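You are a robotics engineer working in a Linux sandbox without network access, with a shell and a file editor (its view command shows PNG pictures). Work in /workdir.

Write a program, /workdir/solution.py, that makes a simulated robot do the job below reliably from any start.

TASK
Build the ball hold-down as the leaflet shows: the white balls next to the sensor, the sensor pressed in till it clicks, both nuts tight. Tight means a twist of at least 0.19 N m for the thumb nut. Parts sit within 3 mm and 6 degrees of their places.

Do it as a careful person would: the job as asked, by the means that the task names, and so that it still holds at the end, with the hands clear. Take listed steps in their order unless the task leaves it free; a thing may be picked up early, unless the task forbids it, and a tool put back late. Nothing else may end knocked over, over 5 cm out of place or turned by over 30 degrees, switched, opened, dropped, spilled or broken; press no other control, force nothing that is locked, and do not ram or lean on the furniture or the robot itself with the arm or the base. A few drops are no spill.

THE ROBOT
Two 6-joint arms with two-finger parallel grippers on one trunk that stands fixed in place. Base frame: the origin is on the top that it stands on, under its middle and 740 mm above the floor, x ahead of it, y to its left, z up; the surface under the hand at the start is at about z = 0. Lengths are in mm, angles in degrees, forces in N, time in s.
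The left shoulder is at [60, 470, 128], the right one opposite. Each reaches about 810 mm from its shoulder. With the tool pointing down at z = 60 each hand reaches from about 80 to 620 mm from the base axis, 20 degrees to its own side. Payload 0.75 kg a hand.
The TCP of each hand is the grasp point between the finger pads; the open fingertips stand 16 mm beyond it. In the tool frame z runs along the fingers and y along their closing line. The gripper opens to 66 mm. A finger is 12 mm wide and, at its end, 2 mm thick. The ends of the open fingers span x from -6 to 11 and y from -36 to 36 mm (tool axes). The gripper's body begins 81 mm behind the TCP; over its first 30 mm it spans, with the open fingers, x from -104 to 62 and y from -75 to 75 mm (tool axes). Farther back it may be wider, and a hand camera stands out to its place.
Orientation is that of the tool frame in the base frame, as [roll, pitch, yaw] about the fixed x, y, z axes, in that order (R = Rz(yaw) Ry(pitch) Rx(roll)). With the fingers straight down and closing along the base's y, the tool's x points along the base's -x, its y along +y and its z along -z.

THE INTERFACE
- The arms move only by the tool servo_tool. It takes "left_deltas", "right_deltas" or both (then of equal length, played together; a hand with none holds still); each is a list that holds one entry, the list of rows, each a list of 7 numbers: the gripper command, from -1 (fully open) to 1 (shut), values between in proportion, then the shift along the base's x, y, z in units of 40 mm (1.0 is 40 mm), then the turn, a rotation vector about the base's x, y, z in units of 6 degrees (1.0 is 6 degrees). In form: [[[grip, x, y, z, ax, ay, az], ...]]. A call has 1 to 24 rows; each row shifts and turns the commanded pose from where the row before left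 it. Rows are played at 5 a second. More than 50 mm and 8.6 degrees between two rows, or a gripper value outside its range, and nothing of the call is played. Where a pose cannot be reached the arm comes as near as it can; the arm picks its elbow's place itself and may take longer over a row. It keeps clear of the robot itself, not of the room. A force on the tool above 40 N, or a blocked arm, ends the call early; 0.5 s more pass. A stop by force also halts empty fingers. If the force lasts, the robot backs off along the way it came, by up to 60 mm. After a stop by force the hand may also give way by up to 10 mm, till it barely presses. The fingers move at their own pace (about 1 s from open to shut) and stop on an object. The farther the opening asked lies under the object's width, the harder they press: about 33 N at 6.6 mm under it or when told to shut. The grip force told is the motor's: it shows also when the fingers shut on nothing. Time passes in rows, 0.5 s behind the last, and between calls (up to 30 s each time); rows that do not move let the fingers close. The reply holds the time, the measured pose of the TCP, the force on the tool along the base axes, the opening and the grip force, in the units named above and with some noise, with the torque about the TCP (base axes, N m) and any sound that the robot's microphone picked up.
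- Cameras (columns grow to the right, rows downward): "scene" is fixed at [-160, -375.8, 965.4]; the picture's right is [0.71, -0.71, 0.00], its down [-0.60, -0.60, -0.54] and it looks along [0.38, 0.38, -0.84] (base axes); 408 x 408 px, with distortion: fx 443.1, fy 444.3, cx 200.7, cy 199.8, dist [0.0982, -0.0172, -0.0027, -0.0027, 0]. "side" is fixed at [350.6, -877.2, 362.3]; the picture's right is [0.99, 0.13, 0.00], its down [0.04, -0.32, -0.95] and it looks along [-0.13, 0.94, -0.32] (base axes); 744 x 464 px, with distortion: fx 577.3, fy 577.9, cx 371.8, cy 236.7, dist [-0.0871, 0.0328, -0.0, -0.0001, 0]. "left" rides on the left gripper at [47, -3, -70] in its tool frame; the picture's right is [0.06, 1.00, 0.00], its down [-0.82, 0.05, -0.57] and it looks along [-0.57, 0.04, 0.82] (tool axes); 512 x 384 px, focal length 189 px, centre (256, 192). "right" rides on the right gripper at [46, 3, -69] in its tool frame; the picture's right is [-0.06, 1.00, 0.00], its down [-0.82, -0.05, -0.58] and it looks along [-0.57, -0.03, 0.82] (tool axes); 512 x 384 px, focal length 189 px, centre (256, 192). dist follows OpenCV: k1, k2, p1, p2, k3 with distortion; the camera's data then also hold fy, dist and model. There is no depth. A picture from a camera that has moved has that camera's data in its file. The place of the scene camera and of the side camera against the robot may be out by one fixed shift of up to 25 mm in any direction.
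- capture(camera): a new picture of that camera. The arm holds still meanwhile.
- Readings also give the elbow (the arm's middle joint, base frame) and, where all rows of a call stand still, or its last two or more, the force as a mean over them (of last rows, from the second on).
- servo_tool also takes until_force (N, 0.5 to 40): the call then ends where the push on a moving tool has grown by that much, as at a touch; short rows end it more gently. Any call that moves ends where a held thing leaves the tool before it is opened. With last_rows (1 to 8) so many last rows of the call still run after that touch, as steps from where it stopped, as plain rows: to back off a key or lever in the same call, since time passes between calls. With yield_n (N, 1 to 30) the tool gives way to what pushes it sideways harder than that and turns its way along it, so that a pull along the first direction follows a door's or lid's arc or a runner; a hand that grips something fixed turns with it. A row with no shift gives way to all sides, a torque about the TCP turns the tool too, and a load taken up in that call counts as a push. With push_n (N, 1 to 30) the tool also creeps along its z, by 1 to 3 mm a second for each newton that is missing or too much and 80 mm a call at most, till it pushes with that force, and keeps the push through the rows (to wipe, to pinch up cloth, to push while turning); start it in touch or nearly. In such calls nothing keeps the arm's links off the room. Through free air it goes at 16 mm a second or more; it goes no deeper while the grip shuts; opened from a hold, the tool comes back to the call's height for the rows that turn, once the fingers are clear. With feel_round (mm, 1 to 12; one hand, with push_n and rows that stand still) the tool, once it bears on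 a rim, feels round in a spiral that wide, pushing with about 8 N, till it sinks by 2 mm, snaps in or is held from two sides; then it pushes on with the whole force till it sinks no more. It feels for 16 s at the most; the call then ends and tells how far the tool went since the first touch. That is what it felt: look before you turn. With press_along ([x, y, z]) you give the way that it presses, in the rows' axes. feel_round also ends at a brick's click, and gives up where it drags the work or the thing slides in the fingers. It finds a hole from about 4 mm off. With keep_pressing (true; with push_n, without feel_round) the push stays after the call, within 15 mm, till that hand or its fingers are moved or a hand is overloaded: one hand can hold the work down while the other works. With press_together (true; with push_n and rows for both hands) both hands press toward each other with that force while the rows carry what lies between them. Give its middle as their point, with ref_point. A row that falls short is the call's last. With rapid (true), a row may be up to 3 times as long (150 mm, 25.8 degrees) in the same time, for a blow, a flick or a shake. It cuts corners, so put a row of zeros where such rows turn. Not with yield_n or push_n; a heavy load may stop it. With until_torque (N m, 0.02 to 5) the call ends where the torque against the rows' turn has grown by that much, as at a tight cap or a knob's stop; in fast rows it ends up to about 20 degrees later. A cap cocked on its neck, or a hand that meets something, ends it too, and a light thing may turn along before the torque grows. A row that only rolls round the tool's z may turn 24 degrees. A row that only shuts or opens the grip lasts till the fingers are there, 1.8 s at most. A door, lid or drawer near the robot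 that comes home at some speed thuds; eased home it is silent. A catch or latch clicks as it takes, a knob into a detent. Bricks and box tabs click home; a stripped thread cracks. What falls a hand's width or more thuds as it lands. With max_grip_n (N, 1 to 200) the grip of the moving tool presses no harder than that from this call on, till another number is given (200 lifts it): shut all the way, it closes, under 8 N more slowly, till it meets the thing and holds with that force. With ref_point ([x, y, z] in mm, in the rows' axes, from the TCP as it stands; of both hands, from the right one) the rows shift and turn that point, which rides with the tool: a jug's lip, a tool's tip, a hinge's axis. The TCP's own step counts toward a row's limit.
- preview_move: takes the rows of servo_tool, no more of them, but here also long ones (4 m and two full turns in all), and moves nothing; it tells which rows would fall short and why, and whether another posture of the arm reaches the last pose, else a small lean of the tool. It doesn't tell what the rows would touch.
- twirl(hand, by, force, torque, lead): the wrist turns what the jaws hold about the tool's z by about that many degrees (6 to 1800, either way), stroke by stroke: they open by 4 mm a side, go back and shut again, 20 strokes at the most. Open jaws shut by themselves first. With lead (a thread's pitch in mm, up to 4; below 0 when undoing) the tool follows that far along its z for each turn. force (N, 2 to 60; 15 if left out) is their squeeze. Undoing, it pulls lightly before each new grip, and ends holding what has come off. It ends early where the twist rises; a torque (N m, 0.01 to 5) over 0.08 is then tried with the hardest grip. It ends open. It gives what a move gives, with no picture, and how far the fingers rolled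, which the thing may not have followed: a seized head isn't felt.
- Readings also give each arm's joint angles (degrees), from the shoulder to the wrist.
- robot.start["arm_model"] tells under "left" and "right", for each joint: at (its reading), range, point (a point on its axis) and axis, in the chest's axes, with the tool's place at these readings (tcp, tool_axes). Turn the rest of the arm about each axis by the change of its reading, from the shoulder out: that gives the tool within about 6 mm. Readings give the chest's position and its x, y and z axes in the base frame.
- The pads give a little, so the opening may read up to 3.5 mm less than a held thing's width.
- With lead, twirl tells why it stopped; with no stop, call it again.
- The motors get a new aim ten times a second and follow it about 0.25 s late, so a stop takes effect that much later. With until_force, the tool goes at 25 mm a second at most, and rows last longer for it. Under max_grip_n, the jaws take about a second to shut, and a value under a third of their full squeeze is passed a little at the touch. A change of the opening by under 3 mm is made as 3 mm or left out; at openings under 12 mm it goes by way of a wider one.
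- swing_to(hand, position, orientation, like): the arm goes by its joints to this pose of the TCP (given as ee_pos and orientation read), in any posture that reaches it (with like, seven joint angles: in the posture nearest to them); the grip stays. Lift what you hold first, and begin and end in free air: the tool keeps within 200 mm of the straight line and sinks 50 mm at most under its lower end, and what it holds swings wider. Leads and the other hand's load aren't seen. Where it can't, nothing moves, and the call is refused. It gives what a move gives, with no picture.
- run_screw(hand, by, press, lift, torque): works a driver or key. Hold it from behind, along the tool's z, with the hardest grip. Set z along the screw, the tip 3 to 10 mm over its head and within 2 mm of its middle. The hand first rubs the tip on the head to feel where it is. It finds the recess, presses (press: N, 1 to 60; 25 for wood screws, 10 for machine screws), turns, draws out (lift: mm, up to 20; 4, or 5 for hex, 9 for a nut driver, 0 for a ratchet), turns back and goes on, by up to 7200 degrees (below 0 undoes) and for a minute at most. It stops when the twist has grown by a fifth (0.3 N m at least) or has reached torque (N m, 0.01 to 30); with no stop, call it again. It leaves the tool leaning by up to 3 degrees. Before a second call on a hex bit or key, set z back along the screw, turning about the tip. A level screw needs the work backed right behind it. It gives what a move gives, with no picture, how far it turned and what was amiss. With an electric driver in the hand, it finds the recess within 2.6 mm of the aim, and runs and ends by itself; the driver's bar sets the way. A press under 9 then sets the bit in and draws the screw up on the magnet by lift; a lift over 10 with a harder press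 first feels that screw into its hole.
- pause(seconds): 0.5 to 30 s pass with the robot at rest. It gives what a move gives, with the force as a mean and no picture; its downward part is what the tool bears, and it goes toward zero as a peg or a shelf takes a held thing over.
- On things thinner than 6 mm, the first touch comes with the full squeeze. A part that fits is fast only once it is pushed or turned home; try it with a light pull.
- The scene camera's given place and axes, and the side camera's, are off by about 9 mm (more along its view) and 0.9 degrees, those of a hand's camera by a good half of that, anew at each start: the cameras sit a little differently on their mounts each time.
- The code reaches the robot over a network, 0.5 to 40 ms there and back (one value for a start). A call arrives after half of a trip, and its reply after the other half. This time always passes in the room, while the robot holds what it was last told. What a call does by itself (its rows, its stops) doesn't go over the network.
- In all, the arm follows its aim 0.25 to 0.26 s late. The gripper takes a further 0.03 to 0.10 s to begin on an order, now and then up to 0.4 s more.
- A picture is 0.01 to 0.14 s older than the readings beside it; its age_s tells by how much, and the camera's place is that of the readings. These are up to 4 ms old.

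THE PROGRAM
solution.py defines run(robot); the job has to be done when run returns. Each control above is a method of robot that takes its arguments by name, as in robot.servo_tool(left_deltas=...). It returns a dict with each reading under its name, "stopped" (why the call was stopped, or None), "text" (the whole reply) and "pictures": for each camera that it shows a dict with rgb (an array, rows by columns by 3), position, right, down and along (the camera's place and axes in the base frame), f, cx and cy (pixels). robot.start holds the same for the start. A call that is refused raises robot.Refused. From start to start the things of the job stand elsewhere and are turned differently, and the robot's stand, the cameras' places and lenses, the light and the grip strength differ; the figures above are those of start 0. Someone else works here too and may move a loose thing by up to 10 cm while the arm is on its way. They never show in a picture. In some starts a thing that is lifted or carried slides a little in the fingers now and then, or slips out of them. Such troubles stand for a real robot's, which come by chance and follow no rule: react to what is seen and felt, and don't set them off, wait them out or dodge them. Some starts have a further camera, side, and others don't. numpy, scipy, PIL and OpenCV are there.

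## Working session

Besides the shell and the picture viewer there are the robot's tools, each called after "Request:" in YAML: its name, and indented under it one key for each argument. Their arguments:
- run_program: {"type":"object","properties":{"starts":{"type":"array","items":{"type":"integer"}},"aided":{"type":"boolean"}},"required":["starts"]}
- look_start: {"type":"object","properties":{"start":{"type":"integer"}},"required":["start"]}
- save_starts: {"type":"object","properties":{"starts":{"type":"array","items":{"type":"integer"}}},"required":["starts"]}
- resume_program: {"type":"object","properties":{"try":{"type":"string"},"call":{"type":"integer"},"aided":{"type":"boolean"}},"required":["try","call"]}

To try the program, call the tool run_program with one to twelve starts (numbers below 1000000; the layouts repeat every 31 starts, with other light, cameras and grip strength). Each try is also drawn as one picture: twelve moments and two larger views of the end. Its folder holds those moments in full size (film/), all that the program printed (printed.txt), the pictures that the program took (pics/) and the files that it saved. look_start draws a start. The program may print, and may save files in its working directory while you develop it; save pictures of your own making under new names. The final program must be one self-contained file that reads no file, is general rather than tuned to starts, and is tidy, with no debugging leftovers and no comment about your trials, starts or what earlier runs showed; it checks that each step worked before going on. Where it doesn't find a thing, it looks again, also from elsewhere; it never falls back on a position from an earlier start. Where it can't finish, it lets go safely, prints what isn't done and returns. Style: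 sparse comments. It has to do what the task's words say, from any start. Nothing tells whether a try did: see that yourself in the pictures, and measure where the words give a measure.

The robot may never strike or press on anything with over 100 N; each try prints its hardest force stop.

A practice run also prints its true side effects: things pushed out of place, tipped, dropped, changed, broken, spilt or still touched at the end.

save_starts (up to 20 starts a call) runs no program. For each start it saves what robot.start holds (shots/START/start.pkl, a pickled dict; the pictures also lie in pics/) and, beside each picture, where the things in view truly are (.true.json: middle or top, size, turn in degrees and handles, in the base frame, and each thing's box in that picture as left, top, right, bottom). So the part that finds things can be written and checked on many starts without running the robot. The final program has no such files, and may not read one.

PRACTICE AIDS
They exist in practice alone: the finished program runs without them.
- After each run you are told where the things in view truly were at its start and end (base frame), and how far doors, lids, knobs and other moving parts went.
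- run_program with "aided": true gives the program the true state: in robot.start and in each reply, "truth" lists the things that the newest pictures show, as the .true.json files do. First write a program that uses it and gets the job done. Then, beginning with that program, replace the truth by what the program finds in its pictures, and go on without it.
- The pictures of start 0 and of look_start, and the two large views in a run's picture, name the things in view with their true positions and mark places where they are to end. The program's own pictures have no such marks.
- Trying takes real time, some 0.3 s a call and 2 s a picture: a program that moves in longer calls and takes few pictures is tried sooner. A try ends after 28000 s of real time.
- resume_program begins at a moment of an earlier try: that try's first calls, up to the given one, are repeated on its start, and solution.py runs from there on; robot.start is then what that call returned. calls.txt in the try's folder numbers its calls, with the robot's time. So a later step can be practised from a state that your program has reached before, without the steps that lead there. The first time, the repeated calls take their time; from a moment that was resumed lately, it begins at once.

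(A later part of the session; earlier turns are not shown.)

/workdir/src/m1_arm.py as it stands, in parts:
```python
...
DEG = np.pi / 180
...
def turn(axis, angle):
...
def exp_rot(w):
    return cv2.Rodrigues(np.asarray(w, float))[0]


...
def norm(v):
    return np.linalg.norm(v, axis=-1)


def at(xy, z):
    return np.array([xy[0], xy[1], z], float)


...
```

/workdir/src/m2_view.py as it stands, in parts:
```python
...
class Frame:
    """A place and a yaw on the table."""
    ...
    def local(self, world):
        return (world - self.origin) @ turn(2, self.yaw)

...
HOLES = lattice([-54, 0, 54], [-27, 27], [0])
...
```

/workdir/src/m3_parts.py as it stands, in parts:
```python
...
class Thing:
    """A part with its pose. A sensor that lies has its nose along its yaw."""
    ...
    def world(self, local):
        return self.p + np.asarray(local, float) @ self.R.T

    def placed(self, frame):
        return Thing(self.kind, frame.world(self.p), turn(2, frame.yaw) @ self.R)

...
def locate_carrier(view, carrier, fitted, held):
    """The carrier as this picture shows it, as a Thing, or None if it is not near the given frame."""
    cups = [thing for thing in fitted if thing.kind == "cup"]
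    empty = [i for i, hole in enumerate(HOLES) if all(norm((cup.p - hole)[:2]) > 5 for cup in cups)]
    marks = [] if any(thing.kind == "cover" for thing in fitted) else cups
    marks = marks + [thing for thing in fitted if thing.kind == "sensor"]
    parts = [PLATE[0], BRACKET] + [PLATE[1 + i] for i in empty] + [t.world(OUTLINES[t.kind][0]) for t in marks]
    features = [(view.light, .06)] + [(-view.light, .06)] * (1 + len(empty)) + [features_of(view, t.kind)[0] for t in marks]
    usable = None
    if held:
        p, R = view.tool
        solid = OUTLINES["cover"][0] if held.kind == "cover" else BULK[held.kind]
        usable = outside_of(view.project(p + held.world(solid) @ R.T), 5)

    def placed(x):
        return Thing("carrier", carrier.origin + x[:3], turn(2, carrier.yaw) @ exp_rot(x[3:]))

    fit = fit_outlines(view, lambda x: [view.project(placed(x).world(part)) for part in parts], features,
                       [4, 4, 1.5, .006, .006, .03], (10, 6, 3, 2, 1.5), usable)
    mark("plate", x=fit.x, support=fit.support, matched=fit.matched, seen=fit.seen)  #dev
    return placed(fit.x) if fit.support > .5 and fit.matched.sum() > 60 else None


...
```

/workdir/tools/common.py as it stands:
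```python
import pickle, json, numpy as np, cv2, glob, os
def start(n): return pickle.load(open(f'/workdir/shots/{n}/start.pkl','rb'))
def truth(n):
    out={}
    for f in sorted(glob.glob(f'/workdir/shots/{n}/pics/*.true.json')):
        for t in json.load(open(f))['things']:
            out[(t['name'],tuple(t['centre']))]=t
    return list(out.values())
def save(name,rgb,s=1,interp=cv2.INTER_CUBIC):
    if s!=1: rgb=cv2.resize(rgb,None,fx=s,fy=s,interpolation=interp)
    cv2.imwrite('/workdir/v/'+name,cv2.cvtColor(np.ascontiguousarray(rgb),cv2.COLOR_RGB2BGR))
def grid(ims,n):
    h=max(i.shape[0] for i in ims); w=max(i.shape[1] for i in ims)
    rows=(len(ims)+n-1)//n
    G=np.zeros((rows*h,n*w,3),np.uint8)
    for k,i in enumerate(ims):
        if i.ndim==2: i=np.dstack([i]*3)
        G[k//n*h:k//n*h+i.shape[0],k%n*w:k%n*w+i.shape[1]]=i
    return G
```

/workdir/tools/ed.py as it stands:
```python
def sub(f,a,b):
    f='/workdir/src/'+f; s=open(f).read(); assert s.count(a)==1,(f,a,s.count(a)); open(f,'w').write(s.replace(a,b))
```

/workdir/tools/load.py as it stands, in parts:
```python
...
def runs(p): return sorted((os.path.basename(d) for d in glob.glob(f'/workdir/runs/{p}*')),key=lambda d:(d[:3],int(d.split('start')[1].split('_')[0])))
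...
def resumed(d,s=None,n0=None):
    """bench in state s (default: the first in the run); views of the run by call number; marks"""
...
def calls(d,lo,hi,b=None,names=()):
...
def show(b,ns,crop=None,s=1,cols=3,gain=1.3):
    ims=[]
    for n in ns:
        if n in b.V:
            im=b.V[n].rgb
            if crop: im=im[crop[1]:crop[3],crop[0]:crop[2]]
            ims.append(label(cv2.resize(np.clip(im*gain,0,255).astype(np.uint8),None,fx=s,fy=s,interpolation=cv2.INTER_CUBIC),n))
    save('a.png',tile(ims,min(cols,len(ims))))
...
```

```bash
cd /workdir; cat tools/load.py tools/ck.py tools/ed.py; ls runs | tail -20; tail -30 runs/034_start4/log.txt | cut -c1-250
```

```text
from common import *
tile=grid
import time
exec(''.join(open(f).read() for f in sorted(glob.glob('/workdir/src/m[0-9]_*.py'))))
mark=lambda *a,**k:None
dump_state=lambda b:None
np.set_printoptions(suppress=True,linewidth=220,precision=2)
def unpack(r):
    r=dict(r); r['pictures']={k:{**p,'rgb':cv2.imdecode(p['rgb'],1)} for k,p in r.get('pictures',{}).items()}; return r
class R_: pass
def load(d):
    L=pickle.load(open(f'/workdir/runs/{d}/log.pkl','rb')); r=R_(); r.start=unpack(L[0][2]); r.log=L
    r.arms={h:Arm(r,h) for h in('left','right')}; r.views=[a.view_of(r.start['pictures'][h]) for h,a in r.arms.items()]; r.truth={}; n=0
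    for v in r.views: v.moved=np.zeros(6); v.age=0; v.n=0
    for name,k,rep in L:
        if name not in('start','mark'): n+=1
        for t in rep.get('truth') or []: r.truth[(t['name'],tuple(t['centre']))]=t
        if name=='capture':
            if k['camera'] in r.arms:
                a=r.arms[k['camera']]; p=unpack(rep)['pictures'][a.name]; v=a.view_of(p); v.moved=v.reading-(a.q-a.offset); v.age=p['age_s']; v.n=n; v.truth=rep.get('truth'); r.views.append(v)
        elif 'clock' in rep:
            for a in r.arms.values(): a.note(rep)
    r.truth=list(r.truth.values())
    c=[t for t in r.truth if t['name']=='ball carrier']
    if c: c=c[0]; yaw=c['yaw']*DEG; r.carrier=Frame(at(np.array(c['centre'])-19.5*turn(2,yaw)[:,0],26),yaw)
    return r
def runs(p): return sorted((os.path.basename(d) for d in glob.glob(f'/workdir/runs/{p}*')),key=lambda d:(d[:3],int(d.split('start')[1].split('_')[0])))
def calibrated(d):
    f=f'/workdir/v/cal_{d}.pkl'
    if os.path.exists(f): x,fr=pickle.load(open(f,'rb')); r=load(d); [a.recalibrate(y) for a,y in zip(r.arms.values(),x)]; r.found=Frame(*fr)
    else:
        r=load(d); S=[]
        for v in r.views[:24]:
            sc,fr=spot_plate(v); si=fr and plate_sighting(v,fr.facing(r.carrier.yaw))
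            if si: S.append(si)
        r.found,mis=calibrate(list(r.arms.values()),S,r.carrier); print(d,mis.round(1),r.found.origin-r.carrier.origin)
        pickle.dump(([np.r_[a.offset,a.mount[0]-a.drawn_mount[0],log_rot(a.drawn_mount[1].T@a.mount[1])] for a in r.arms.values()],(r.found.origin,r.found.yaw)),open(f,'wb'))
    for v in r.views: v.place()
    return r
def old005():
    L=pickle.load(open('/workdir/runs/005_start0/log.pkl','rb')); r=R_(); r.start=start(0); r.arms={h:Arm(r,h) for h in('left','right')}; V={}; S=[]
    r.carrier=Frame(np.array([332,59.5,26.]),-90*DEG)
    for e in L:
        if e['kind']=='cap' and e['h'] in r.arms:
            a=r.arms[e['h']]; a.note(e['r']); v=V[e['n']]=a.view_of(e['pictures'][e['h']]); sc,fr=spot_plate(v); si=fr and plate_sighting(v,fr.facing(r.carrier.yaw))
            if si: S.append(si)
    r.found,mis=calibrate(list(r.arms.values()),S,r.carrier)
    for v in V.values(): v.place()
    r.V=V; return r
def overlay(v,outl,c,half=45,s=4,img=None):
    u=v.project(c); x0,y0=int(u[0])-half,int(u[1])-half
    im=v.rgb if img is None else np.dstack([np.clip(img,0,255).astype(np.uint8)]*3)
    im=cv2.warpAffine(im,np.array([[s,0,-x0*s],[0,s,-y0*s]],float),(2*half*s,2*half*s),flags=cv2.INTER_CUBIC); im=np.clip(im*1.25,0,255).astype(np.uint8)
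    for o in outl:
        a,b,t,n=hull_walk(o)
        for p in ((o[a]*(1-t)+o[b]*t)-[x0,y0])*s: cv2.circle(im,(int(round(p[0])),int(round(p[1]))),1,(255,0,0),-1)
    return im
def loaded(d):
    """a run with its calibration as the program had it"""
    r=load(d); s=[k['state'] for n,k,_ in r.log if n=='mark' and k['tag']=='state'][0]
    for a,x in zip(r.arms.values(),s['arms']): a.q=a.q-a.offset+x['offset']; a.offset=x['offset']; a.mount=x['mount']
    for v in r.views: v.place()
    r.state=s; r.found=Frame(*s['carrier']); r.V={v.n:v for v in r.views}; return r
def label(im,t): im=np.ascontiguousarray(im).copy(); cv2.putText(im,str(t),(3,14),0,.5,(255,255,0)); return im
def pics(d,crop=None,s=1,gain=1.3,last=None,cols=4,name='a.png'):
    L=pickle.load(open(f'/workdir/runs/{d}/log.pkl','rb')); n=0; ims=[]
    for nm,k,rep in L:
        if nm not in('start','mark'): n+=1
        if nm=='capture':
            im=list(unpack(rep)['pictures'].values())[0]['rgb']
            if crop: im=im[crop[1]:crop[3],crop[0]:crop[2]]
            ims.append((n,cv2.resize(np.clip(im*gain,0,255).astype(np.uint8),None,fx=s,fy=s,interpolation=cv2.INTER_CUBIC)))
    if last is not None: ims=[x for x in ims if x[0] in last] if isinstance(last,(list,tuple,range)) else ims[-last:]
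    save(name,tile([label(i,n) for n,i in ims],cols))
exec(open('/workdir/src/dev.py').read()); log=lambda *a:None; np.set_printoptions(suppress=True,linewidth=220,precision=2)
def state_of(d,i=-1): return [k['state'] for n,k,_ in pickle.load(open(f'/workdir/runs/{d}/log.pkl','rb')) if n=='mark' and 'state' in k][i]
def resumed(d,s=None,n0=None):
    """bench in state s (default: the first in the run); views of the run by call number; marks"""
    L=pickle.load(open(f'/workdir/runs/{d}/log.pkl','rb')); b=load_state(None,s or state_of(d,0)); b.V={}; b.marks=[]; b.replies={}; n=n0 or 0
    for nm,k,rep in L:
        if nm=='mark': b.marks.append(k); continue
        if nm=='start': continue
        n+=1; b.replies[n]=(nm,k,rep)
        if nm=='capture':
            for a in b.arms:
                if a.name==k['camera']: b.V[n]=a.view_of(unpack(rep)['pictures'][a.name]); b.V[n].truth=rep.get('truth')
        elif 'clock' in rep:
            for a in b.arms: a.note(rep)
    return b
def calls(d,lo,hi,b=None,names=()):
    b=b or resumed(d); ms={}
    for m in b.marks: ms.setdefault(m['n'],[]).append(m)
    for n in range(lo,hi+1):
        if n not in b.replies: break
        nm,k,rep=b.replies[n]
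        if nm=='servo_tool':
            h='left' if 'left_deltas' in k else 'right'; a=b.arms[h=='right']; a.note(rep); p,R=a.pose()
            print(n,h[0],len(k[h+'_deltas'][0]),*[f'{x}={y}' for x,y in k.items() if 'deltas' not in x and 'along' not in x],'tips',np.round(p+R@[3,0,16],1),'tilt %.0f'%(np.arccos(-R[2,2])/DEG),'F',rep[h+'_wrist_force'],'w',rep[h+'_gripper_width'],rep.get('heard') or '',rep['stopped'] or '',*[(t['centre'],t['tilt']) for t in rep.get('truth') or [] if any(x in t['name'] for x in names)])
        else: print(n,nm,*k.values())
        for m in ms.get(n,[]): print('     ',*[f'{x}={np.round(y,2) if not isinstance(y,(str,dict,bool,np.bool_)) and y is not None else y}' for x,y in m.items() if x not in('state','held','n')])
def show(b,ns,crop=None,s=1,cols=3,gain=1.3):
    ims=[]
    for n in ns:
        if n in b.V:
            im=b.V[n].rgb
            if crop: im=im[crop[1]:crop[3],crop[0]:crop[2]]
            ims.append(label(cv2.resize(np.clip(im*gain,0,255).astype(np.uint8),None,fx=s,fy=s,interpolation=cv2.INTER_CUBIC),n))
    save('a.png',tile(ims,min(cols,len(ims))))
def state_at(d,n): return [k['state'] for nm,k,_ in pickle.load(open(f'/workdir/runs/{d}/log.pkl','rb')) if nm=='mark' and 'state' in k and k['n']<=n][-1]
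# usage: ck.py RUN [index of mark with a state, default last] -> src/ck.py
import sys,pickle,base64,zlib
L=pickle.load(open(f'/workdir/runs/{sys.argv[1]}/log.pkl','rb')); M=[k for n,k,_ in L if n=='mark' and 'state' in k]
k=M[int(sys.argv[2]) if len(sys.argv)>2 else -1]
open('/workdir/src/ck.py','w').write('import base64, zlib\nSTATE = _pk.loads(zlib.decompress(base64.b64decode(%r)))\nCALL0 = %d\n'%(base64.b64encode(zlib.compress(pickle.dumps(k['state']))).decode(),k['n']))
print([(m['tag'],m.get('kind'),m['n']) for m in M],'-> call',k['n'])
def sub(f,a,b):
    f='/workdir/src/'+f; s=open(f).read(); assert s.count(a)==1,(f,a,s.count(a)); open(f,'w').write(s.replace(a,b))
026_start29
027_start29
028_start29
029_start29
030_start29
031_start29
032_start29
033_start0
033_start1
033_start2
033_start3
033_start4
033_start5
034_start0
034_start1
034_start2
034_start3
034_start4
034_start5
035_start2
  253 relay sensor right [ 403.6 -353.    13. ] [ 440. -420.   28.] False
  286 down sensor [-0.2  0.3  4.2] [-0.6  0.  -1.6] [-0.4  0.2 -4.4] [-0.2  0.1 -6.5] [-0.2  0.  -9. ] [ -0.2   0.  -12.4]
  287 pressed 15 [  0.3   0.9 -18.2] True
  290 the sensor [309 -5 31 y-90 t0]
  290 pressing the sensor home [309 -5 31 y-90 t0]
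  307 down cover [-0.3  0.1  4.4] [-0.7  1.1 -3.6] [-0.9  1.2 -7.6] [ -0.6   1.2 -13.3] [ -0.8   1.2 -18.3]
  310 the cover [309 -5 31 y-90 t0]
  326 down nut [-0.5 -0.1  3.4] [ 0.5 -0.1 -3.6] [ 0.1 -0.4 -6.7] [ 0.2 -0.3 -9.4]
  329 relay nut right [ 395.1 -245.7    7. ] [140. -90.   7.] False
  358 down nut [ 0.5 -0.2  3.7] [ 0.4 -0.3 -4.3] [ 0.2 -0.2 -8.2]
  361 the nuts [309 -5 31 y-90 t0]
  374 stroke left -150..150 z 57.5 [-1.5  0.8 -0.3] [309 -4 31 y-90 t0]
  384 stroke left -150..150 z 56.6 [-2.9  0.6  0.2] [307 -4 31 y-89 t0]
  396 stroke left -150..150 z 56.0 [-1.2  0.8 -0.4] [307 -3 31 y-89 t0]
  403 stroke left -150..150 z 55.0 [-3.   0.6 -0.1] [306 -3 31 y-88 t0]
  414 stroke left -150..150 z 54.4 [-2.8  0.7  0.5] [304 -2 31 y-87 t0]
  422 stroke left -150..150 z 53.4 [-0.8  0.3 -0.2] [304 -2 31 y-87 t0]
  433 stroke left -150..150 z 52.8 [-0.8  0.3 -0.5] [304 -2 31 y-87 t0]
  443 twists 0.05 0.16 0.17 -0.03 [305 -4 31 y-88 t0]
  443 stroke left -150..19 z 51.9 [-0.5  6.9  0.2] [305 -4 31 y-88 t0]
  457 twists 0.01 -0.03 0.06 [311 -9 31 y-92 t0]
  460 twists 0.14 0.05 [311 -9 31 y-92 t0]
  460 stroke left -150..157 z 51.7 [ 4.5 17.3  1. ] [311 -9 31 y-92 t0]
  463 TROUBLE the nut is not seen on its stud left [292.6 116.3  66.7] 36.0 None
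  472 TROUBLE the nut is not seen on its stud left [312.3 116.8  88.8] 36.0 None
  481 TROUBLE the nut is not seen on its stud left [313.9 108.2  85.3] 36.0 None
  497 twists 0.02 -0.01 0.08 [316 -25 31 y-96 t0]
  502 twists 0.10 0.10 0.09 0.01 [318 -28 31 y-98 t0]
  503 stroke left -150..149 z 51.5 [-9.6 -2.9  1.2] [318 -28 31 y-98 t0]
  506 TROUBLE the nut is not seen on its stud left [303.2  83.   68.6] 36.0 None
```

```bash
cd /workdir/tools; cat > /tmp/t1.py <<'E'
from load import *
b=resumed('034_start4')
calls('034_start4',434,506,b,('nut',))
show(b,[n for n in range(460,507) if n in b.V][:12],s=.8,cols=4)
E
python /tmp/t1.py 2>&1 | cut -c1-230 || true; cp /tmp/t1.py t1.py; python t1.py | cut -c1-230
```

```text
Traceback (most recent call last):
  File "/tmp/t1.py", line 1, in <module>
    from load import *
ModuleNotFoundError: No module named 'load'
434 l 1 tips [295.3 111.5  49.4] tilt 1 F [-1.3, 0.8, -1.7] w 35.5   ([308.0, -76.0, 58.0], 0) ([299.0, 112.0, 52.0], 0)
435 l 15 tips [295.3 108.9  49. ] tilt 0 F [0.1, 0.0, -0.9] w 35.5   ([308.0, -76.0, 58.0], 0) ([299.0, 112.0, 52.0], 0)
436 capture left
      tag=plate x=[-0.62  0.67 -0.3  -0.   -0.    0.  ] support=0.87 matched=[142.   0.   0.] seen=[164   0   0]
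437 l 2 tips [292.9 108.9  49.2] tilt 0 F [-0.3, -0.2, 0.1] w 35.5   ([308.0, -76.0, 58.0], 0) ([299.0, 112.0, 52.0], 0)
438 l 1 tips [292.4 108.6  49. ] tilt 1 F [2.0, -0.9, -0.2] w 24.8   ([308.0, -76.0, 58.0], 0) ([299.0, 112.0, 52.0], 0)
439 l 21 until_torque=0.13 tips [288.4 119.5  49.2] tilt 2 F [-3.1, 5.5, 2.6] w 23.8   ([308.0, -76.0, 58.0], 0) ([299.0, 111.0, 52.0], 0)
440 l 2 tips [288.7 120.7  49. ] tilt 2 F [-2.9, 6.7, -0.1] w 23.3   ([308.0, -76.0, 58.0], 0) ([300.0, 111.0, 52.0], 0)
441 l 2 tips [289.8 121.1  49.2] tilt 2 F [-2.3, 5.5, 0.8] w 23.0   ([308.0, -77.0, 58.0], 0) ([300.0, 111.0, 52.0], 0)
442 l 2 tips [290.2 122.   49.2] tilt 2 F [-2.4, 6.6, -0.4] w 22.3   ([308.0, -77.0, 58.0], 0) ([301.0, 111.0, 52.0], 0)
443 l 2 tips [291.5 122.   49.2] tilt 2 F [-4.0, 9.1, 4.5] w 21.1   ([308.0, -78.0, 58.0], 0) ([301.0, 109.0, 52.0], 0)
444 l 1 tips [290.8 117.2  49.6] tilt 2 F [0.0, 1.2, -1.2] w 36.0   ([308.0, -78.0, 58.0], 0) ([301.0, 109.0, 52.0], 0)
445 l 9 tips [292.4 109.3  49.6] tilt 0 F [0.9, 0.1, -1.3] w 36.0   ([308.0, -78.0, 58.0], 0) ([301.0, 109.0, 52.0], 0)
446 capture left
      tag=plate x=[ 1.53 -2.78 -0.43  0.   -0.   -0.01] support=0.86 matched=[140.   0.   0.] seen=[163   0   0]
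447 l 2 tips [295.5 105.7  49.7] tilt 0 F [-0.9, 1.6, -0.4] w 36.0   ([308.0, -78.0, 58.0], 0) ([301.0, 109.0, 52.0], 0)
448 l 2 tips [295.3 107.6  49.8] tilt 0 F [0.3, -1.6, 0.1] w 36.0   ([308.0, -78.0, 58.0], 0) ([301.0, 109.0, 52.0], 0)
449 l 2 tips [294.7 106.8  50. ] tilt 0 F [-0.6, 0.0, 0.2] w 36.0   ([308.0, -78.0, 58.0], 0) ([301.0, 109.0, 52.0], 0)
450 l 2 tips [296.5 105.4  49.8] tilt 0 F [1.3, -0.3, 0.2] w 36.0   ([308.0, -78.0, 58.0], 0) ([301.0, 109.0, 52.0], 0)
451 l 2 tips [296.2 106.   49.9] tilt 0 F [2.1, -2.1, 0.5] w 36.0   ([308.0, -78.0, 58.0], 0) ([301.0, 109.0, 52.0], 0)
452 l 2 tips [296.1 106.   49.9] tilt 0 F [0.8, -1.5, 1.1] w 36.0   ([308.0, -78.0, 58.0], 0) ([301.0, 109.0, 52.0], 0)
453 l 1 tips [295.  106.7  49.7] tilt 0 F [1.6, -0.7, -0.3] w 24.8   ([308.0, -78.0, 58.0], 0) ([301.0, 109.0, 52.0], 0)
454 l 21 until_torque=0.13 tips [290.1 118.3  49.8] tilt 2 F [-0.5, 0.8, 0.9] w 0.0  stopped in row 20 (left hand): the held thing left the tool; the commanded pose is now the measured one ([308.0, -83.0, 58.0], 0) ([314.0, 105.0,
455 l 2 tips [290.2 118.4  49.9] tilt 2 F [-1.2, 1.3, -0.4] w 0.0   ([308.0, -83.0, 58.0], 0) ([314.0, 105.0, 52.0], 0)
456 l 2 tips [290.5 118.3  50. ] tilt 2 F [-0.4, 1.5, 0.0] w 0.0   ([308.0, -83.0, 58.0], 0) ([314.0, 105.0, 52.0], 0)
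457 l 2 tips [290.9 118.7  50. ] tilt 2 F [-1.5, 1.3, 2.6] w 0.0   ([308.0, -83.0, 58.0], 0) ([314.0, 105.0, 52.0], 0)
458 l 20 until_torque=0.13 tips [301.3 124.9  49.7] tilt 3 F [-2.9, 11.0, 8.6] w 0.0   ([308.0, -83.0, 58.0], 0) ([315.0, 105.0, 52.0], 0)
459 l 2 tips [301.8 125.1  49.5] tilt 3 F [-1.4, 11.0, 4.7] w 0.0   ([308.0, -83.0, 58.0], 0) ([315.0, 105.0, 52.0], 0)
460 l 2 tips [302.5 125.5  49.6] tilt 3 F [-0.9, 10.3, 5.7] w 0.0   ([308.0, -83.0, 58.0], 0) ([315.0, 105.0, 52.0], 0)
461 l 1 tips [308.4 128.9  49.9] tilt 2 F [1.4, 10.0, 2.3] w 34.7   ([307.0, -95.0, 58.0], 0) ([311.0, 92.0, 52.0], 0)
462 l 16 tips [292.3 113.5  50.7] tilt 2 F [-0.7, 1.0, -0.1] w 36.0   ([307.0, -100.0, 58.0], 0) ([318.0, 88.0, 52.0], 0)
463 capture left
      tag=plate x=[-5.35  0.14 -0.3  -0.    0.   -0.07] support=0.04 matched=[6. 0. 0.] seen=[165   0   0]
464 l 1 tips [292.9 113.5  50.7] tilt 2 F [0.5, 1.0, -0.2] w 36.0   ([307.0, -100.0, 58.0], 0) ([318.0, 88.0, 52.0], 0)
465 l 5 tips [293.4 114.5  98.5] tilt 2 F [-0.6, -0.3, -1.6] w 36.0   ([307.0, -100.0, 58.0], 0) ([318.0, 88.0, 52.0], 0)
466 l 24 tips [309.   20.5 138.3] tilt 5 F [-1.4, 2.3, -1.4] w 66.0   ([307.0, -100.0, 58.0], 0) ([318.0, 88.0, 52.0], 0)
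467 l 3 tips [308.9  15.6 140.9] tilt 5 F [-1.9, 3.6, -1.5] w 66.0   ([307.0, -100.0, 58.0], 0) ([318.0, 88.0, 52.0], 0)
468 capture left
      tag=plate x=[ 9.3  -2.33 -0.03 -0.   -0.   -0.1 ] support=0.6 matched=[137.   5.   1.] seen=[190  28  20]
469 l 24 tips [310.4 109.1 112.3] tilt 2 F [1.8, -2.4, -0.8] w 36.0   ([307.0, -100.0, 58.0], 0) ([318.0, 88.0, 52.0], 0)
470 l 4 tips [312.6 113.9  72.8] tilt 0 F [-0.3, -0.6, 0.4] w 36.0   ([307.0, -100.0, 58.0], 0) ([318.0, 88.0, 52.0], 0)
471 capture left
      tag=plate x=[ 0.3  -0.02 -0.64  0.   -0.    0.  ] support=0.57 matched=[99.  0.  0.] seen=[173   0   0]
472 capture left
      tag=plate x=[ 0.02 -0.01 -0.55  0.   -0.    0.  ] support=0.57 matched=[98.  0.  0.] seen=[173   0   0]
473 l 1 tips [312.6 114.   72.7] tilt 0 F [0.2, 0.1, 1.1] w 36.0   ([307.0, -100.0, 58.0], 0) ([318.0, 88.0, 52.0], 0)
474 l 4 tips [313.6 113.3 120.5] tilt 0 F [0.2, 0.3, -1.2] w 36.0   ([307.0, -100.0, 58.0], 0) ([318.0, 88.0, 52.0], 0)
475 l 24 tips [318.6  17.8 144.1] tilt 5 F [-1.7, 3.2, -1.2] w 66.0   ([307.0, -100.0, 58.0], 0) ([318.0, 88.0, 52.0], 0)
476 l 3 tips [318.1  13.  143.9] tilt 5 F [-1.9, 3.5, -1.6] w 66.0   ([307.0, -100.0, 58.0], 0) ([318.0, 88.0, 52.0], 0)
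477 capture left
      tag=plate x=[ -0.81 -10.69  -0.01  -0.    -0.    -0.  ] support=0.68 matched=[144.   1.   0.] seen=[184  19  10]
478 l 24 tips [312.   99.4 114.2] tilt 2 F [1.7, -2.1, 0.9] w 36.0   ([307.0, -100.0, 58.0], 0) ([318.0, 88.0, 52.0], 0)
479 l 4 tips [314.1 105.4  69.3] tilt 1 F [-0.6, 1.1, 0.0] w 36.0   ([307.0, -100.0, 58.0], 0) ([318.0, 88.0, 52.0], 0)
480 capture left
      tag=plate x=[ 0.46 -0.03 -0.37  0.    0.    0.  ] support=0.64 matched=[111.   0.   0.] seen=[174   0   0]
481 capture left
      tag=plate x=[-0.01  0.   -0.37  0.    0.   -0.  ] support=0.64 matched=[110.   0.   0.] seen=[173   0   0]
482 l 1 tips [314.1 105.5  69.2] tilt 1 F [-1.6, 1.5, -0.5] w 36.0   ([307.0, -100.0, 58.0], 0) ([318.0, 88.0, 52.0], 0)
483 l 4 tips [315.7 103.5 121.7] tilt 0 F [1.0, -0.2, -1.3] w 36.0   ([307.0, -100.0, 58.0], 0) ([318.0, 88.0, 52.0], 0)
484 l 24 tips [317.6   7.1 143.3] tilt 5 F [-3.1, 3.0, -1.1] w 66.0   ([307.0, -100.0, 58.0], 0) ([318.0, 88.0, 52.0], 0)
485 l 3 tips [317.9   1.7 143.3] tilt 6 F [-0.6, 1.6, -0.2] w 66.0   ([307.0, -100.0, 58.0], 0) ([318.0, 88.0, 52.0], 0)
486 capture left
      tag=plate x=[ -1.42 -15.53   0.05   0.    -0.     0.  ] support=0.81 matched=[168.   2.   5.] seen=[184  20  12]
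487 l 24 tips [309.8  84.  114.6] tilt 2 F [1.4, -3.1, -0.2] w 36.0   ([307.0, -100.0, 58.0], 0) ([318.0, 88.0, 52.0], 0)
488 l 4 tips [311.6  87.7  73.6] tilt 1 F [-0.5, -1.0, -0.2] w 36.0   ([307.0, -100.0, 58.0], 0) ([318.0, 88.0, 52.0], 0)
489 capture left
      tag=plate x=[ 0.76  8.21 -0.32  0.   -0.    0.  ] support=0.85 matched=[139.   0.   0.] seen=[164   0   0]
490 capture left
      tag=plate x=[ 0.04 -0.08 -0.37 -0.   -0.    0.  ] support=0.84 matched=[137.   0.   0.] seen=[163   0   0]
491 l 5 tips [313.5  85.5  49.1] tilt 0 F [0.5, 0.0, 1.9] w 36.0   ([307.0, -100.0, 58.0], 0) ([318.0, 88.0, 52.0], 0)
492 capture left
      tag=plate x=[ 0.18 -0.86 -0.53  0.   -0.   -0.  ] support=0.87 matched=[144.   0.   0.] seen=[166   0   0]
493 l 1 tips [312.2  85.3  48.7] tilt 0 F [-0.7, -1.2, 5.6] w 24.5   ([307.0, -100.0, 58.0], 0) ([318.0, 88.0, 52.0], 0)
494 l 21 until_torque=0.13 tips [300.6  84.9  49.5] tilt 0 F [-0.3, 0.1, 2.3] w 0.0  stopped in row 14 (left hand): the held thing left the tool; the commanded pose is now the measured one ([308.0, -99.0, 58.0], 0) ([328.0, 88.0, 
495 l 2 tips [300.4  85.2  49.4] tilt 0 F [-0.9, 0.9, 2.6] w 0.0   ([308.0, -99.0, 58.0], 0) ([328.0, 88.0, 52.0], 0)
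496 l 2 tips [300.1  85.6  49.3] tilt 0 F [-1.4, 0.1, 3.5] w 0.0   ([308.0, -99.0, 58.0], 0) ([328.0, 88.0, 52.0], 0)
497 l 2 tips [300.2  85.8  49.4] tilt 1 F [-1.7, 0.8, 3.5] w 0.0   ([308.0, -99.0, 58.0], 0) ([328.0, 88.0, 52.0], 0)
498 l 21 until_torque=0.13 tips [305.4  91.5  49. ] tilt 1 F [-4.6, 6.7, 6.7] w 0.0   ([308.0, -101.0, 58.0], 0) ([333.0, 86.0, 52.0], 0)
499 l 2 tips [305.9  91.5  49.1] tilt 1 F [-4.7, 9.4, 4.4] w 0.0   ([308.0, -101.0, 58.0], 0) ([333.0, 85.0, 52.0], 0)
500 l 2 tips [306.3  91.6  49.3] tilt 1 F [-3.4, 8.2, 4.8] w 0.0   ([308.0, -101.0, 58.0], 0) ([333.0, 85.0, 52.0], 0)
501 l 2 tips [306.8  91.8  49.2] tilt 1 F [-4.2, 9.3, 3.6] w 0.0   ([308.0, -101.0, 58.0], 0) ([334.0, 85.0, 52.0], 0)
502 l 2 tips [306.7  87.3  49.2] tilt 0 F [-0.9, 1.0, -1.4] w 0.0   ([308.0, -102.0, 58.0], 0) ([334.0, 85.0, 52.0], 0)
503 l 5 until_torque=0.13 tips [305.8  84.2  49.7] tilt 1 F [-0.8, 1.2, 0.0] w 0.0   ([308.0, -102.0, 58.0], 0) ([334.0, 85.0, 52.0], 0)
504 l 1 tips [304.9  83.3  49.8] tilt 1 F [-0.5, -0.3, 0.3] w 36.0   ([308.0, -102.0, 58.0], 0) ([334.0, 85.0, 52.0], 0)
505 l 15 tips [303.2  79.8  52.6] tilt 1 F [-0.5, -0.5, 0.8] w 36.0   ([311.0, -78.0, 58.0], 0) ([322.0, 110.0, 52.0], 0)
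506 capture left
      tag=plate x=[ 2.7   5.26 -0.53  0.   -0.   -0.  ] support=0.88 matched=[145.   0.   0.] seen=[164   0   0]
```

View /workdir/v/a.png

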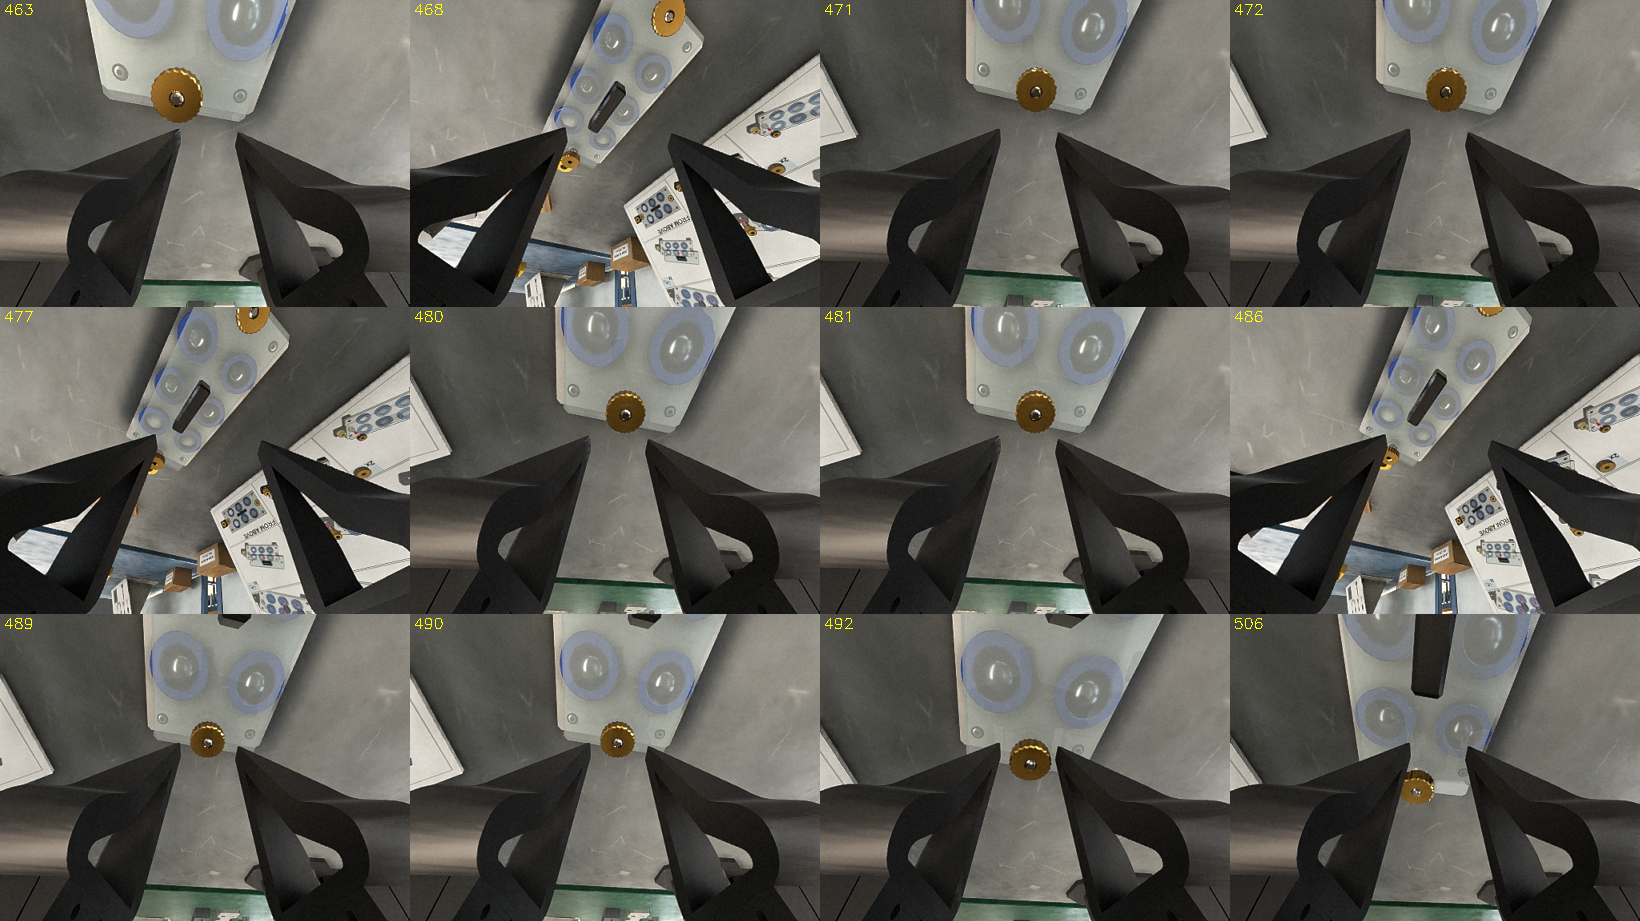

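```bash
cd /workdir/tools
cat > t1.py <<'E'
from load import *
import collections
for d in runs('034'):
    b=resumed(d); S=[(m['n'],m['support'],m['matched'].sum()) for m in b.marks if m['tag']=='plate']
    s=np.array([x[1] for x in S]); print(d,len(S),np.percentile(s,[0,5,25,50,75]),[(n,round(x,2),int(k)) for n,x,k in S if x<.7][:25], b.replies[max(b.replies)][2].get('clock'))
E
python t1.py | cut -c1-500
```

```text
034_start0 54 [0.58 0.61 0.75 0.84 0.87] [(191, np.float64(0.68), 368), (195, np.float64(0.68), 371), (448, np.float64(0.58), 156), (455, np.float64(0.64), 170), (462, np.float64(0.64), 168), (469, np.float64(0.58), 158), (479, np.float64(0.62), 161), (487, np.float64(0.62), 161), (496, np.float64(0.6), 156), (508, np.float64(0.61), 164)] 860.6
034_start1 26 [0.61 0.67 0.79 0.83 0.85] [(103, np.float64(0.61), 271), (118, np.float64(0.68), 385), (183, np.float64(0.67), 309)] 418.3
034_start2 34 [0.69 0.72 0.79 0.83 0.9 ] [(263, np.float64(0.69), 326)] 778.7
034_start3 51 [0.67 0.68 0.72 0.75 0.81] [(164, np.float64(0.68), 359), (168, np.float64(0.68), 374), (180, np.float64(0.7), 323), (211, np.float64(0.67), 308), (255, np.float64(0.68), 384), (266, np.float64(0.69), 389), (288, np.float64(0.7), 395), (299, np.float64(0.7), 391), (310, np.float64(0.68), 382), (321, np.float64(0.68), 394)] 694.2
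034_start4 60 [0.04 0.57 0.8  0.85 0.88] [(103, np.float64(0.52), 236), (108, np.float64(0.67), 349), (118, np.float64(0.57), 290), (124, np.float64(0.66), 426), (463, np.float64(0.04), 6), (468, np.float64(0.6), 143), (471, np.float64(0.57), 99), (472, np.float64(0.57), 98), (477, np.float64(0.68), 145), (480, np.float64(0.64), 111), (481, np.float64(0.64), 110)] 831.8
034_start5 85 [0.62 0.73 0.77 0.8  0.85] [(138, np.float64(0.62), 347)] 1102.7
```

```bash
cd /workdir/tools; python - <<'E'
from ed import sub
sub('m3_parts.py','''    """The carrier as this picture shows it, as a Thing, or None if it is not near the given frame."""
    cups = [thing for thing in fitted if thing.kind == "cup"]
    empty = [i for i, hole in enumerate(HOLES) if all(norm((cup.p - hole)[:2]) > 5 for cup in cups)]
    marks = [] if any(thing.kind == "cover" for thing in fitted) else cups
    marks = marks + [thing for thing in fitted if thing.kind == "sensor"]
''','''    """The carrier as this picture shows it, as a Thing, or None if it is not near the given frame."""
    marks = [thing for thing in fitted if thing.kind in ("cup", "sensor")]
    empty = [i for i, hole in enumerate(HOLES) if all(norm((thing.p - hole)[:2]) > 5 for thing in marks)]
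''')
sub('m3_parts.py','''        return Thing("carrier", carrier.origin + x[:3], turn(2, carrier.yaw) @ exp_rot(x[3:]))
''','''        return Thing("carrier", carrier.origin + x[:3], turn(2, carrier.yaw) @ exp_rot(x[3:]))
''')
sub('m3_parts.py','''    return placed(fit.x) if fit.support > .5 and fit.matched.sum() > 60 else None
''','''    if fit.support > .5 and fit.matched.sum() > 60:
        return replace(placed(fit.x), score=fit.matched.sum() * fit.support)
''')
E
cat > t1.py <<'E'
from load import *
import sys
d=sys.argv[1]
b=resumed(d); S=[(m['n'],m['state']) for m in b.marks if 'state' in m]
P=[m['n'] for m in b.marks if m['tag']=='plate']
last=[]
def mark(tag,**k): last[:]=[k]
for n in sorted(set(P)):
    if n not in b.V: continue
    st=[s for k,s in S if k<=n][-1]; fitted=[Thing(**t) for t in st['fitted']]
    if not any(t.kind=='cover' for t in fitted): continue
    v=b.V[n]; c=[t for t in v.truth or [] if t['name']=='ball carrier']
    if not c: continue
    c=c[0]; yaw=c['yaw']*DEG; T=Frame(at(np.array(c['centre'])-19.5*turn(2,yaw)[:,0],26),yaw)
    out=[]; t0=time.time()
    for dx in (0,-10,10,-20,20,-54,54):
        s=locate_carrier(v,Frame(T.world([dx,0,0]),yaw),fitted,None); k=last[0]
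        out.append('%5.1f %.2f %3d'%(T.local(s.p)[0] if s else np.nan,k['support'],k['support']*k['matched'].sum()))
    print(n,' | '.join(out),'%.2f'%(time.time()-t0))
E
python t1.py 034_start4; python t1.py 034_start0
```

```text
Traceback (most recent call last):
  File "/workdir/tools/t1.py", line 17, in <module>
    s=locate_carrier(v,Frame(T.world([dx,0,0]),yaw),fitted,None); k=last[0]
                                                                    ~~~~^^^
IndexError: list index out of range
Traceback (most recent call last):
  File "/workdir/tools/t1.py", line 17, in <module>
    s=locate_carrier(v,Frame(T.world([dx,0,0]),yaw),fitted,None); k=last[0]
                                                                    ~~~~^^^
IndexError: list index out of range
```

```bash
cd /workdir/tools; sed -i 's/^def mark(tag,\*\*k): last\[:\]=\[k\]/def mk(tag,**k): last[:]=[k]\nsys.modules["load"].mark=mk/' t1.py; python t1.py 034_start4; python t1.py 034_start0
```

```text
310  -1.0 0.64 235 |  -1.0 0.64 235 |  -1.0 0.64 235 |   nan 0.33  62 |   nan 0.33  58 | -55.0 0.56 161 |   nan 0.34  56 0.52
320  -0.6 0.69 184 |  -0.6 0.69 184 |   nan 0.23  22 |   nan 0.29  25 |   nan 0.22  22 |   nan 0.29  13 |   nan 0.22  25 0.26
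329  -0.5 0.70 200 |  -0.5 0.70 200 |   nan 0.23  25 |   nan 0.28  28 |   nan 0.23  25 |   nan 0.31  26 |   nan 0.24  33 0.28
352  -0.9 0.69 106 |  -0.9 0.69 106 |   4.7 0.54  60 |   nan 0.22  15 |   nan 0.34  18 |   nan 0.24  25 |   nan 0.43  16 0.35
361  -0.9 0.62 111 |  -0.9 0.62 109 |   4.0 0.53  73 |   nan 0.29  27 |   nan 0.41  41 |   nan 0.22  22 |   nan 0.50  31 0.26
364  -0.8 0.82 251 |   nan 0.37  53 |   nan 0.38  53 |   nan 0.29  36 |   nan 0.36  41 | -54.8 0.59 161 |   nan 0.45  23 0.27
365  -0.8 0.79 234 |  -0.8 0.77 224 |  -0.8 0.78 226 |   nan 0.29  37 |   nan 0.36  42 | -54.8 0.57 149 |   nan 0.44  22 0.34
368  -0.9 0.74 227 |  -0.9 0.74 225 |  -0.9 0.74 225 |   nan 0.29  39 |   nan 0.33  42 | -54.9 0.59 177 |   nan 0.46  30 0.41
377  -0.4 0.77 238 |  -0.4 0.76 234 |  -0.4 0.76 233 |   nan 0.31  44 |   nan 0.34  47 | -54.4 0.60 181 |   nan 0.45  28 0.36
387  -0.8 0.76 228 |  -0.8 0.75 226 |  -0.8 0.76 229 |   nan 0.32  47 |   nan 0.34  45 | -54.8 0.59 173 |   nan 0.44  33 0.40
399  -0.4 0.74 216 |  -0.4 0.74 214 |  -0.4 0.74 217 |   nan 0.32  46 |   nan 0.33  44 | -54.4 0.58 166 |   nan 0.45  28 0.28
406  -1.1 0.72 207 |  -1.1 0.72 211 |  -1.1 0.72 210 |   nan 0.30  42 |   nan 0.34  44 | -55.1 0.56 158 |   nan 0.42  24 0.26
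417  -1.0 0.70 195 |  -1.0 0.70 195 |  -0.8 0.65 170 |   nan 0.32  45 |   nan 0.35  48 | -54.9 0.55 151 |   nan 0.42  26 0.27
425  -1.0 0.66 173 |  -1.0 0.66 172 |  -1.0 0.65 172 |   nan 0.32  47 |   nan 0.36  51 | -55.0 0.52 136 |   nan 0.43  26 0.45
436  -1.3 0.67 180 |  -1.3 0.67 180 |  -0.8 0.58 137 |   nan 0.31  45 |   nan 0.36  50 | -55.3 0.53 143 |   nan 0.45  28 0.44
446  -0.9 0.66 180 |  -0.9 0.66 176 |   nan 0.37  55 |   nan 0.31  43 |   nan 0.36  50 | -54.9 0.51 136 |   nan 0.40  23 0.45
463  -0.5 0.69 151 |   nan 0.38  49 |   nan 0.40  37 |   nan 0.10   3 |   nan 0.43  37 |   nan 0.38  71 |   nan 0.21   1 0.43
468  -0.2 0.60 198 |  -0.2 0.60 198 |  -0.2 0.60 198 |   nan 0.28  43 |   nan 0.29  44 |   nan 0.43 108 |   nan 0.41  71 0.34
471  -0.4 0.78 188 |   nan 0.45  68 |   nan 0.39  40 |   nan 0.28  29 |   nan 0.39  33 |   nan 0.44  86 |   nan 0.26   6 0.26
472  -0.4 0.78 185 |   nan 0.45  66 |   nan 0.40  43 |   nan 0.29  30 |   nan 0.41  37 |   nan 0.44  89 |   nan 0.24   5 0.25
477  -0.1 0.66 235 |  -0.1 0.66 235 |  -0.1 0.66 235 |   nan 0.29  46 |   nan 0.31  47 |   nan 0.48 123 |   nan 0.46  88 0.32
480  -0.6 0.75 200 |   nan 0.41  62 |   nan 0.37  38 |   nan 0.30  35 |   nan 0.40  42 |   nan 0.48 108 |   nan 0.31   8 0.39
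481  -0.6 0.77 211 |   nan 0.41  62 |   nan 0.37  39 |   nan 0.29  34 |   nan 0.39  40 |   nan 0.50 116 |   nan 0.32   9 0.39
486  -0.0 0.66 232 |  -0.0 0.66 232 |  -0.0 0.66 232 |   nan 0.30  48 |   nan 0.30  47 |   nan 0.48 121 |   nan 0.46  96 0.44
489  -0.3 0.77 231 |  -0.3 0.76 229 |   nan 0.36  48 |   nan 0.30  41 |   nan 0.36  45 | -54.4 0.57 159 |   nan 0.48  28 0.41
490  -0.4 0.76 228 |  -0.4 0.77 230 |   nan 0.35  46 |   nan 0.29  36 |   nan 0.37  46 | -54.4 0.58 160 |   nan 0.40  27 0.41
492  -0.4 0.69 204 |  -0.4 0.69 206 |  -0.4 0.69 206 |   nan 0.30  43 |   nan 0.34  47 | -54.4 0.56 164 |   nan 0.41  30 0.38
506   0.1 0.53 131 |   nan 0.20  20 |   0.1 0.53 132 |   nan 0.31  50 |   nan 0.17  12 |   nan 0.46 114 |  53.8 0.51  86 0.35
511   0.2 0.64 226 |   0.2 0.64 226 |   0.2 0.64 226 |   nan 0.30  48 |   nan 0.31  51 |   nan 0.48 116 |   nan 0.47 108 0.36
300  -3.7 0.72 292 |  -3.7 0.72 295 |  -3.7 0.72 291 |  -3.8 0.72 290 |   nan 0.33  57 | -57.6 0.61 199 |   nan 0.35  55 0.37
310  -3.2 0.69 168 |  -3.2 0.69 166 |   nan 0.23  20 |   nan 0.27  21 |   nan 0.16  12 |   nan 0.34  19 |   nan 0.21  25 0.36
321  -3.3 0.70 172 |  -3.3 0.70 172 |   nan 0.22  19 |   nan 0.24  17 |   nan 0.18  14 |   nan 0.39  25 |   nan 0.22  26 0.44
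333  -3.5 0.67 184 |  -3.5 0.67 184 |   nan 0.23  22 |   nan 0.26  24 |   nan 0.17  15 |   nan 0.31  24 |   nan 0.23  31 0.44
356  -4.1 0.72 113 |  -4.1 0.72 113 |   nan 0.43  31 |  -4.1 0.72 113 |   nan 0.43  31 |   nan 0.30  36 |   nan 0.54  24 0.36
363  -4.4 0.68 121 |  -4.4 0.68 121 |   nan 0.42  40 |   nan 0.30  28 |   nan 0.40  33 |   nan 0.33  48 |  48.8 0.60  44 0.38
366  -4.7 0.78 232 |  -4.7 0.77 230 |   nan 0.38  50 |   nan 0.34  47 |   nan 0.34  37 | -58.7 0.57 156 |   nan 0.45  31 0.36
367  -4.6 0.80 248 |  -4.6 0.80 249 |   nan 0.37  48 |   nan 0.35  50 |   nan 0.34  35 | -58.6 0.59 169 |   nan 0.45  31 0.41
369  -4.4 0.74 226 |  -4.4 0.74 227 |   nan 0.37  50 |   nan 0.30  41 |   nan 0.34  41 | -58.4 0.60 181 |  49.3 0.53  49 0.43
376  -3.9 0.77 243 |  -3.9 0.79 254 |   nan 0.36  49 |   nan 0.33  47 |   nan 0.36  48 | -57.8 0.62 192 |  49.8 0.52  48 0.26
384  -4.0 0.78 253 |  -4.0 0.79 260 |   nan 0.38  53 |   nan 0.32  43 |   nan 0.35  42 | -58.0 0.61 189 |   nan 0.42  23 0.53
391  -4.1 0.77 241 |  -4.1 0.77 245 |   nan 0.37  52 |   nan 0.32  44 |   nan 0.35  43 | -58.1 0.61 189 |   nan 0.43  25 0.28
402  -4.5 0.77 246 |  -4.5 0.77 247 |   nan 0.37  51 |   nan 0.32  45 |   nan 0.34  40 | -58.5 0.60 186 |   nan 0.44  26 0.35
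414  -4.7 0.76 244 |  -4.7 0.76 237 |   nan 0.35  47 |   nan 0.32  44 |   nan 0.33  37 | -58.7 0.61 190 |   nan 0.42  24 0.39
420  -4.0 0.74 229 |  -4.0 0.74 229 |   nan 0.38  54 |   nan 0.32  43 |   nan 0.35  45 | -58.0 0.61 186 |   nan 0.43  26 0.37
431  -4.2 0.77 246 |  -4.2 0.77 246 |   nan 0.39  57 |   nan 0.32  46 |   nan 0.33  38 | -58.2 0.62 194 |   nan 0.41  23 0.39
444  -2.5 0.60 265 |  -2.5 0.60 264 |  -2.5 0.60 258 |   nan 0.20  26 |   nan 0.24  41 |   nan 0.41 106 |   nan 0.42 124 0.50
445  -2.5 0.61 268 |  -2.5 0.61 268 |  -2.5 0.61 269 |   nan 0.21  30 |   nan 0.22  34 |   nan 0.42 108 |   nan 0.42 126 0.50
448  -2.3 0.52 187 |  -2.3 0.52 187 |   nan 0.26  46 |   nan 0.18  20 |   nan 0.19  25 |   nan 0.27  40 |   nan 0.38 108 0.47
455  -2.7 0.53 194 |  -2.7 0.53 194 |   nan 0.26  49 |   nan 0.19  23 |   nan 0.20  29 |   nan 0.31  55 |   nan 0.38 112 0.44
462  -1.9 0.54 200 |  -1.9 0.54 200 |   nan 0.27  49 |   nan 0.20  25 |   nan 0.20  29 |   nan 0.31  54 |   nan 0.40 120 0.45
469  -3.0 0.52 188 |  -3.0 0.52 188 |   nan 0.24  42 |   nan 0.18  22 |   nan 0.18  24 |   nan 0.28  44 |   nan 0.36  95 0.49
479  -2.4 0.53 193 |  -2.4 0.53 193 |   nan 0.25  45 |   nan 0.19  24 |   nan 0.20  29 |   nan 0.30  52 |   nan 0.38 112 0.44
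487  -2.7 0.53 194 |  -2.7 0.53 194 |   nan 0.25  44 |   nan 0.13  10 |   nan 0.21  30 |   nan 0.27  39 |   nan 0.39 115 0.48
496  -2.3 0.51 181 |  -2.3 0.51 180 |   nan 0.24  40 |   nan 0.18  20 |   nan 0.20  29 |   nan 0.27  42 |   nan 0.38 107 0.48
508  -2.3 0.51 176 |  -2.3 0.51 176 |   nan 0.25  41 |   nan 0.18  21 |   nan 0.19  25 |   nan 0.26  37 |   nan 0.38 105 0.42
```

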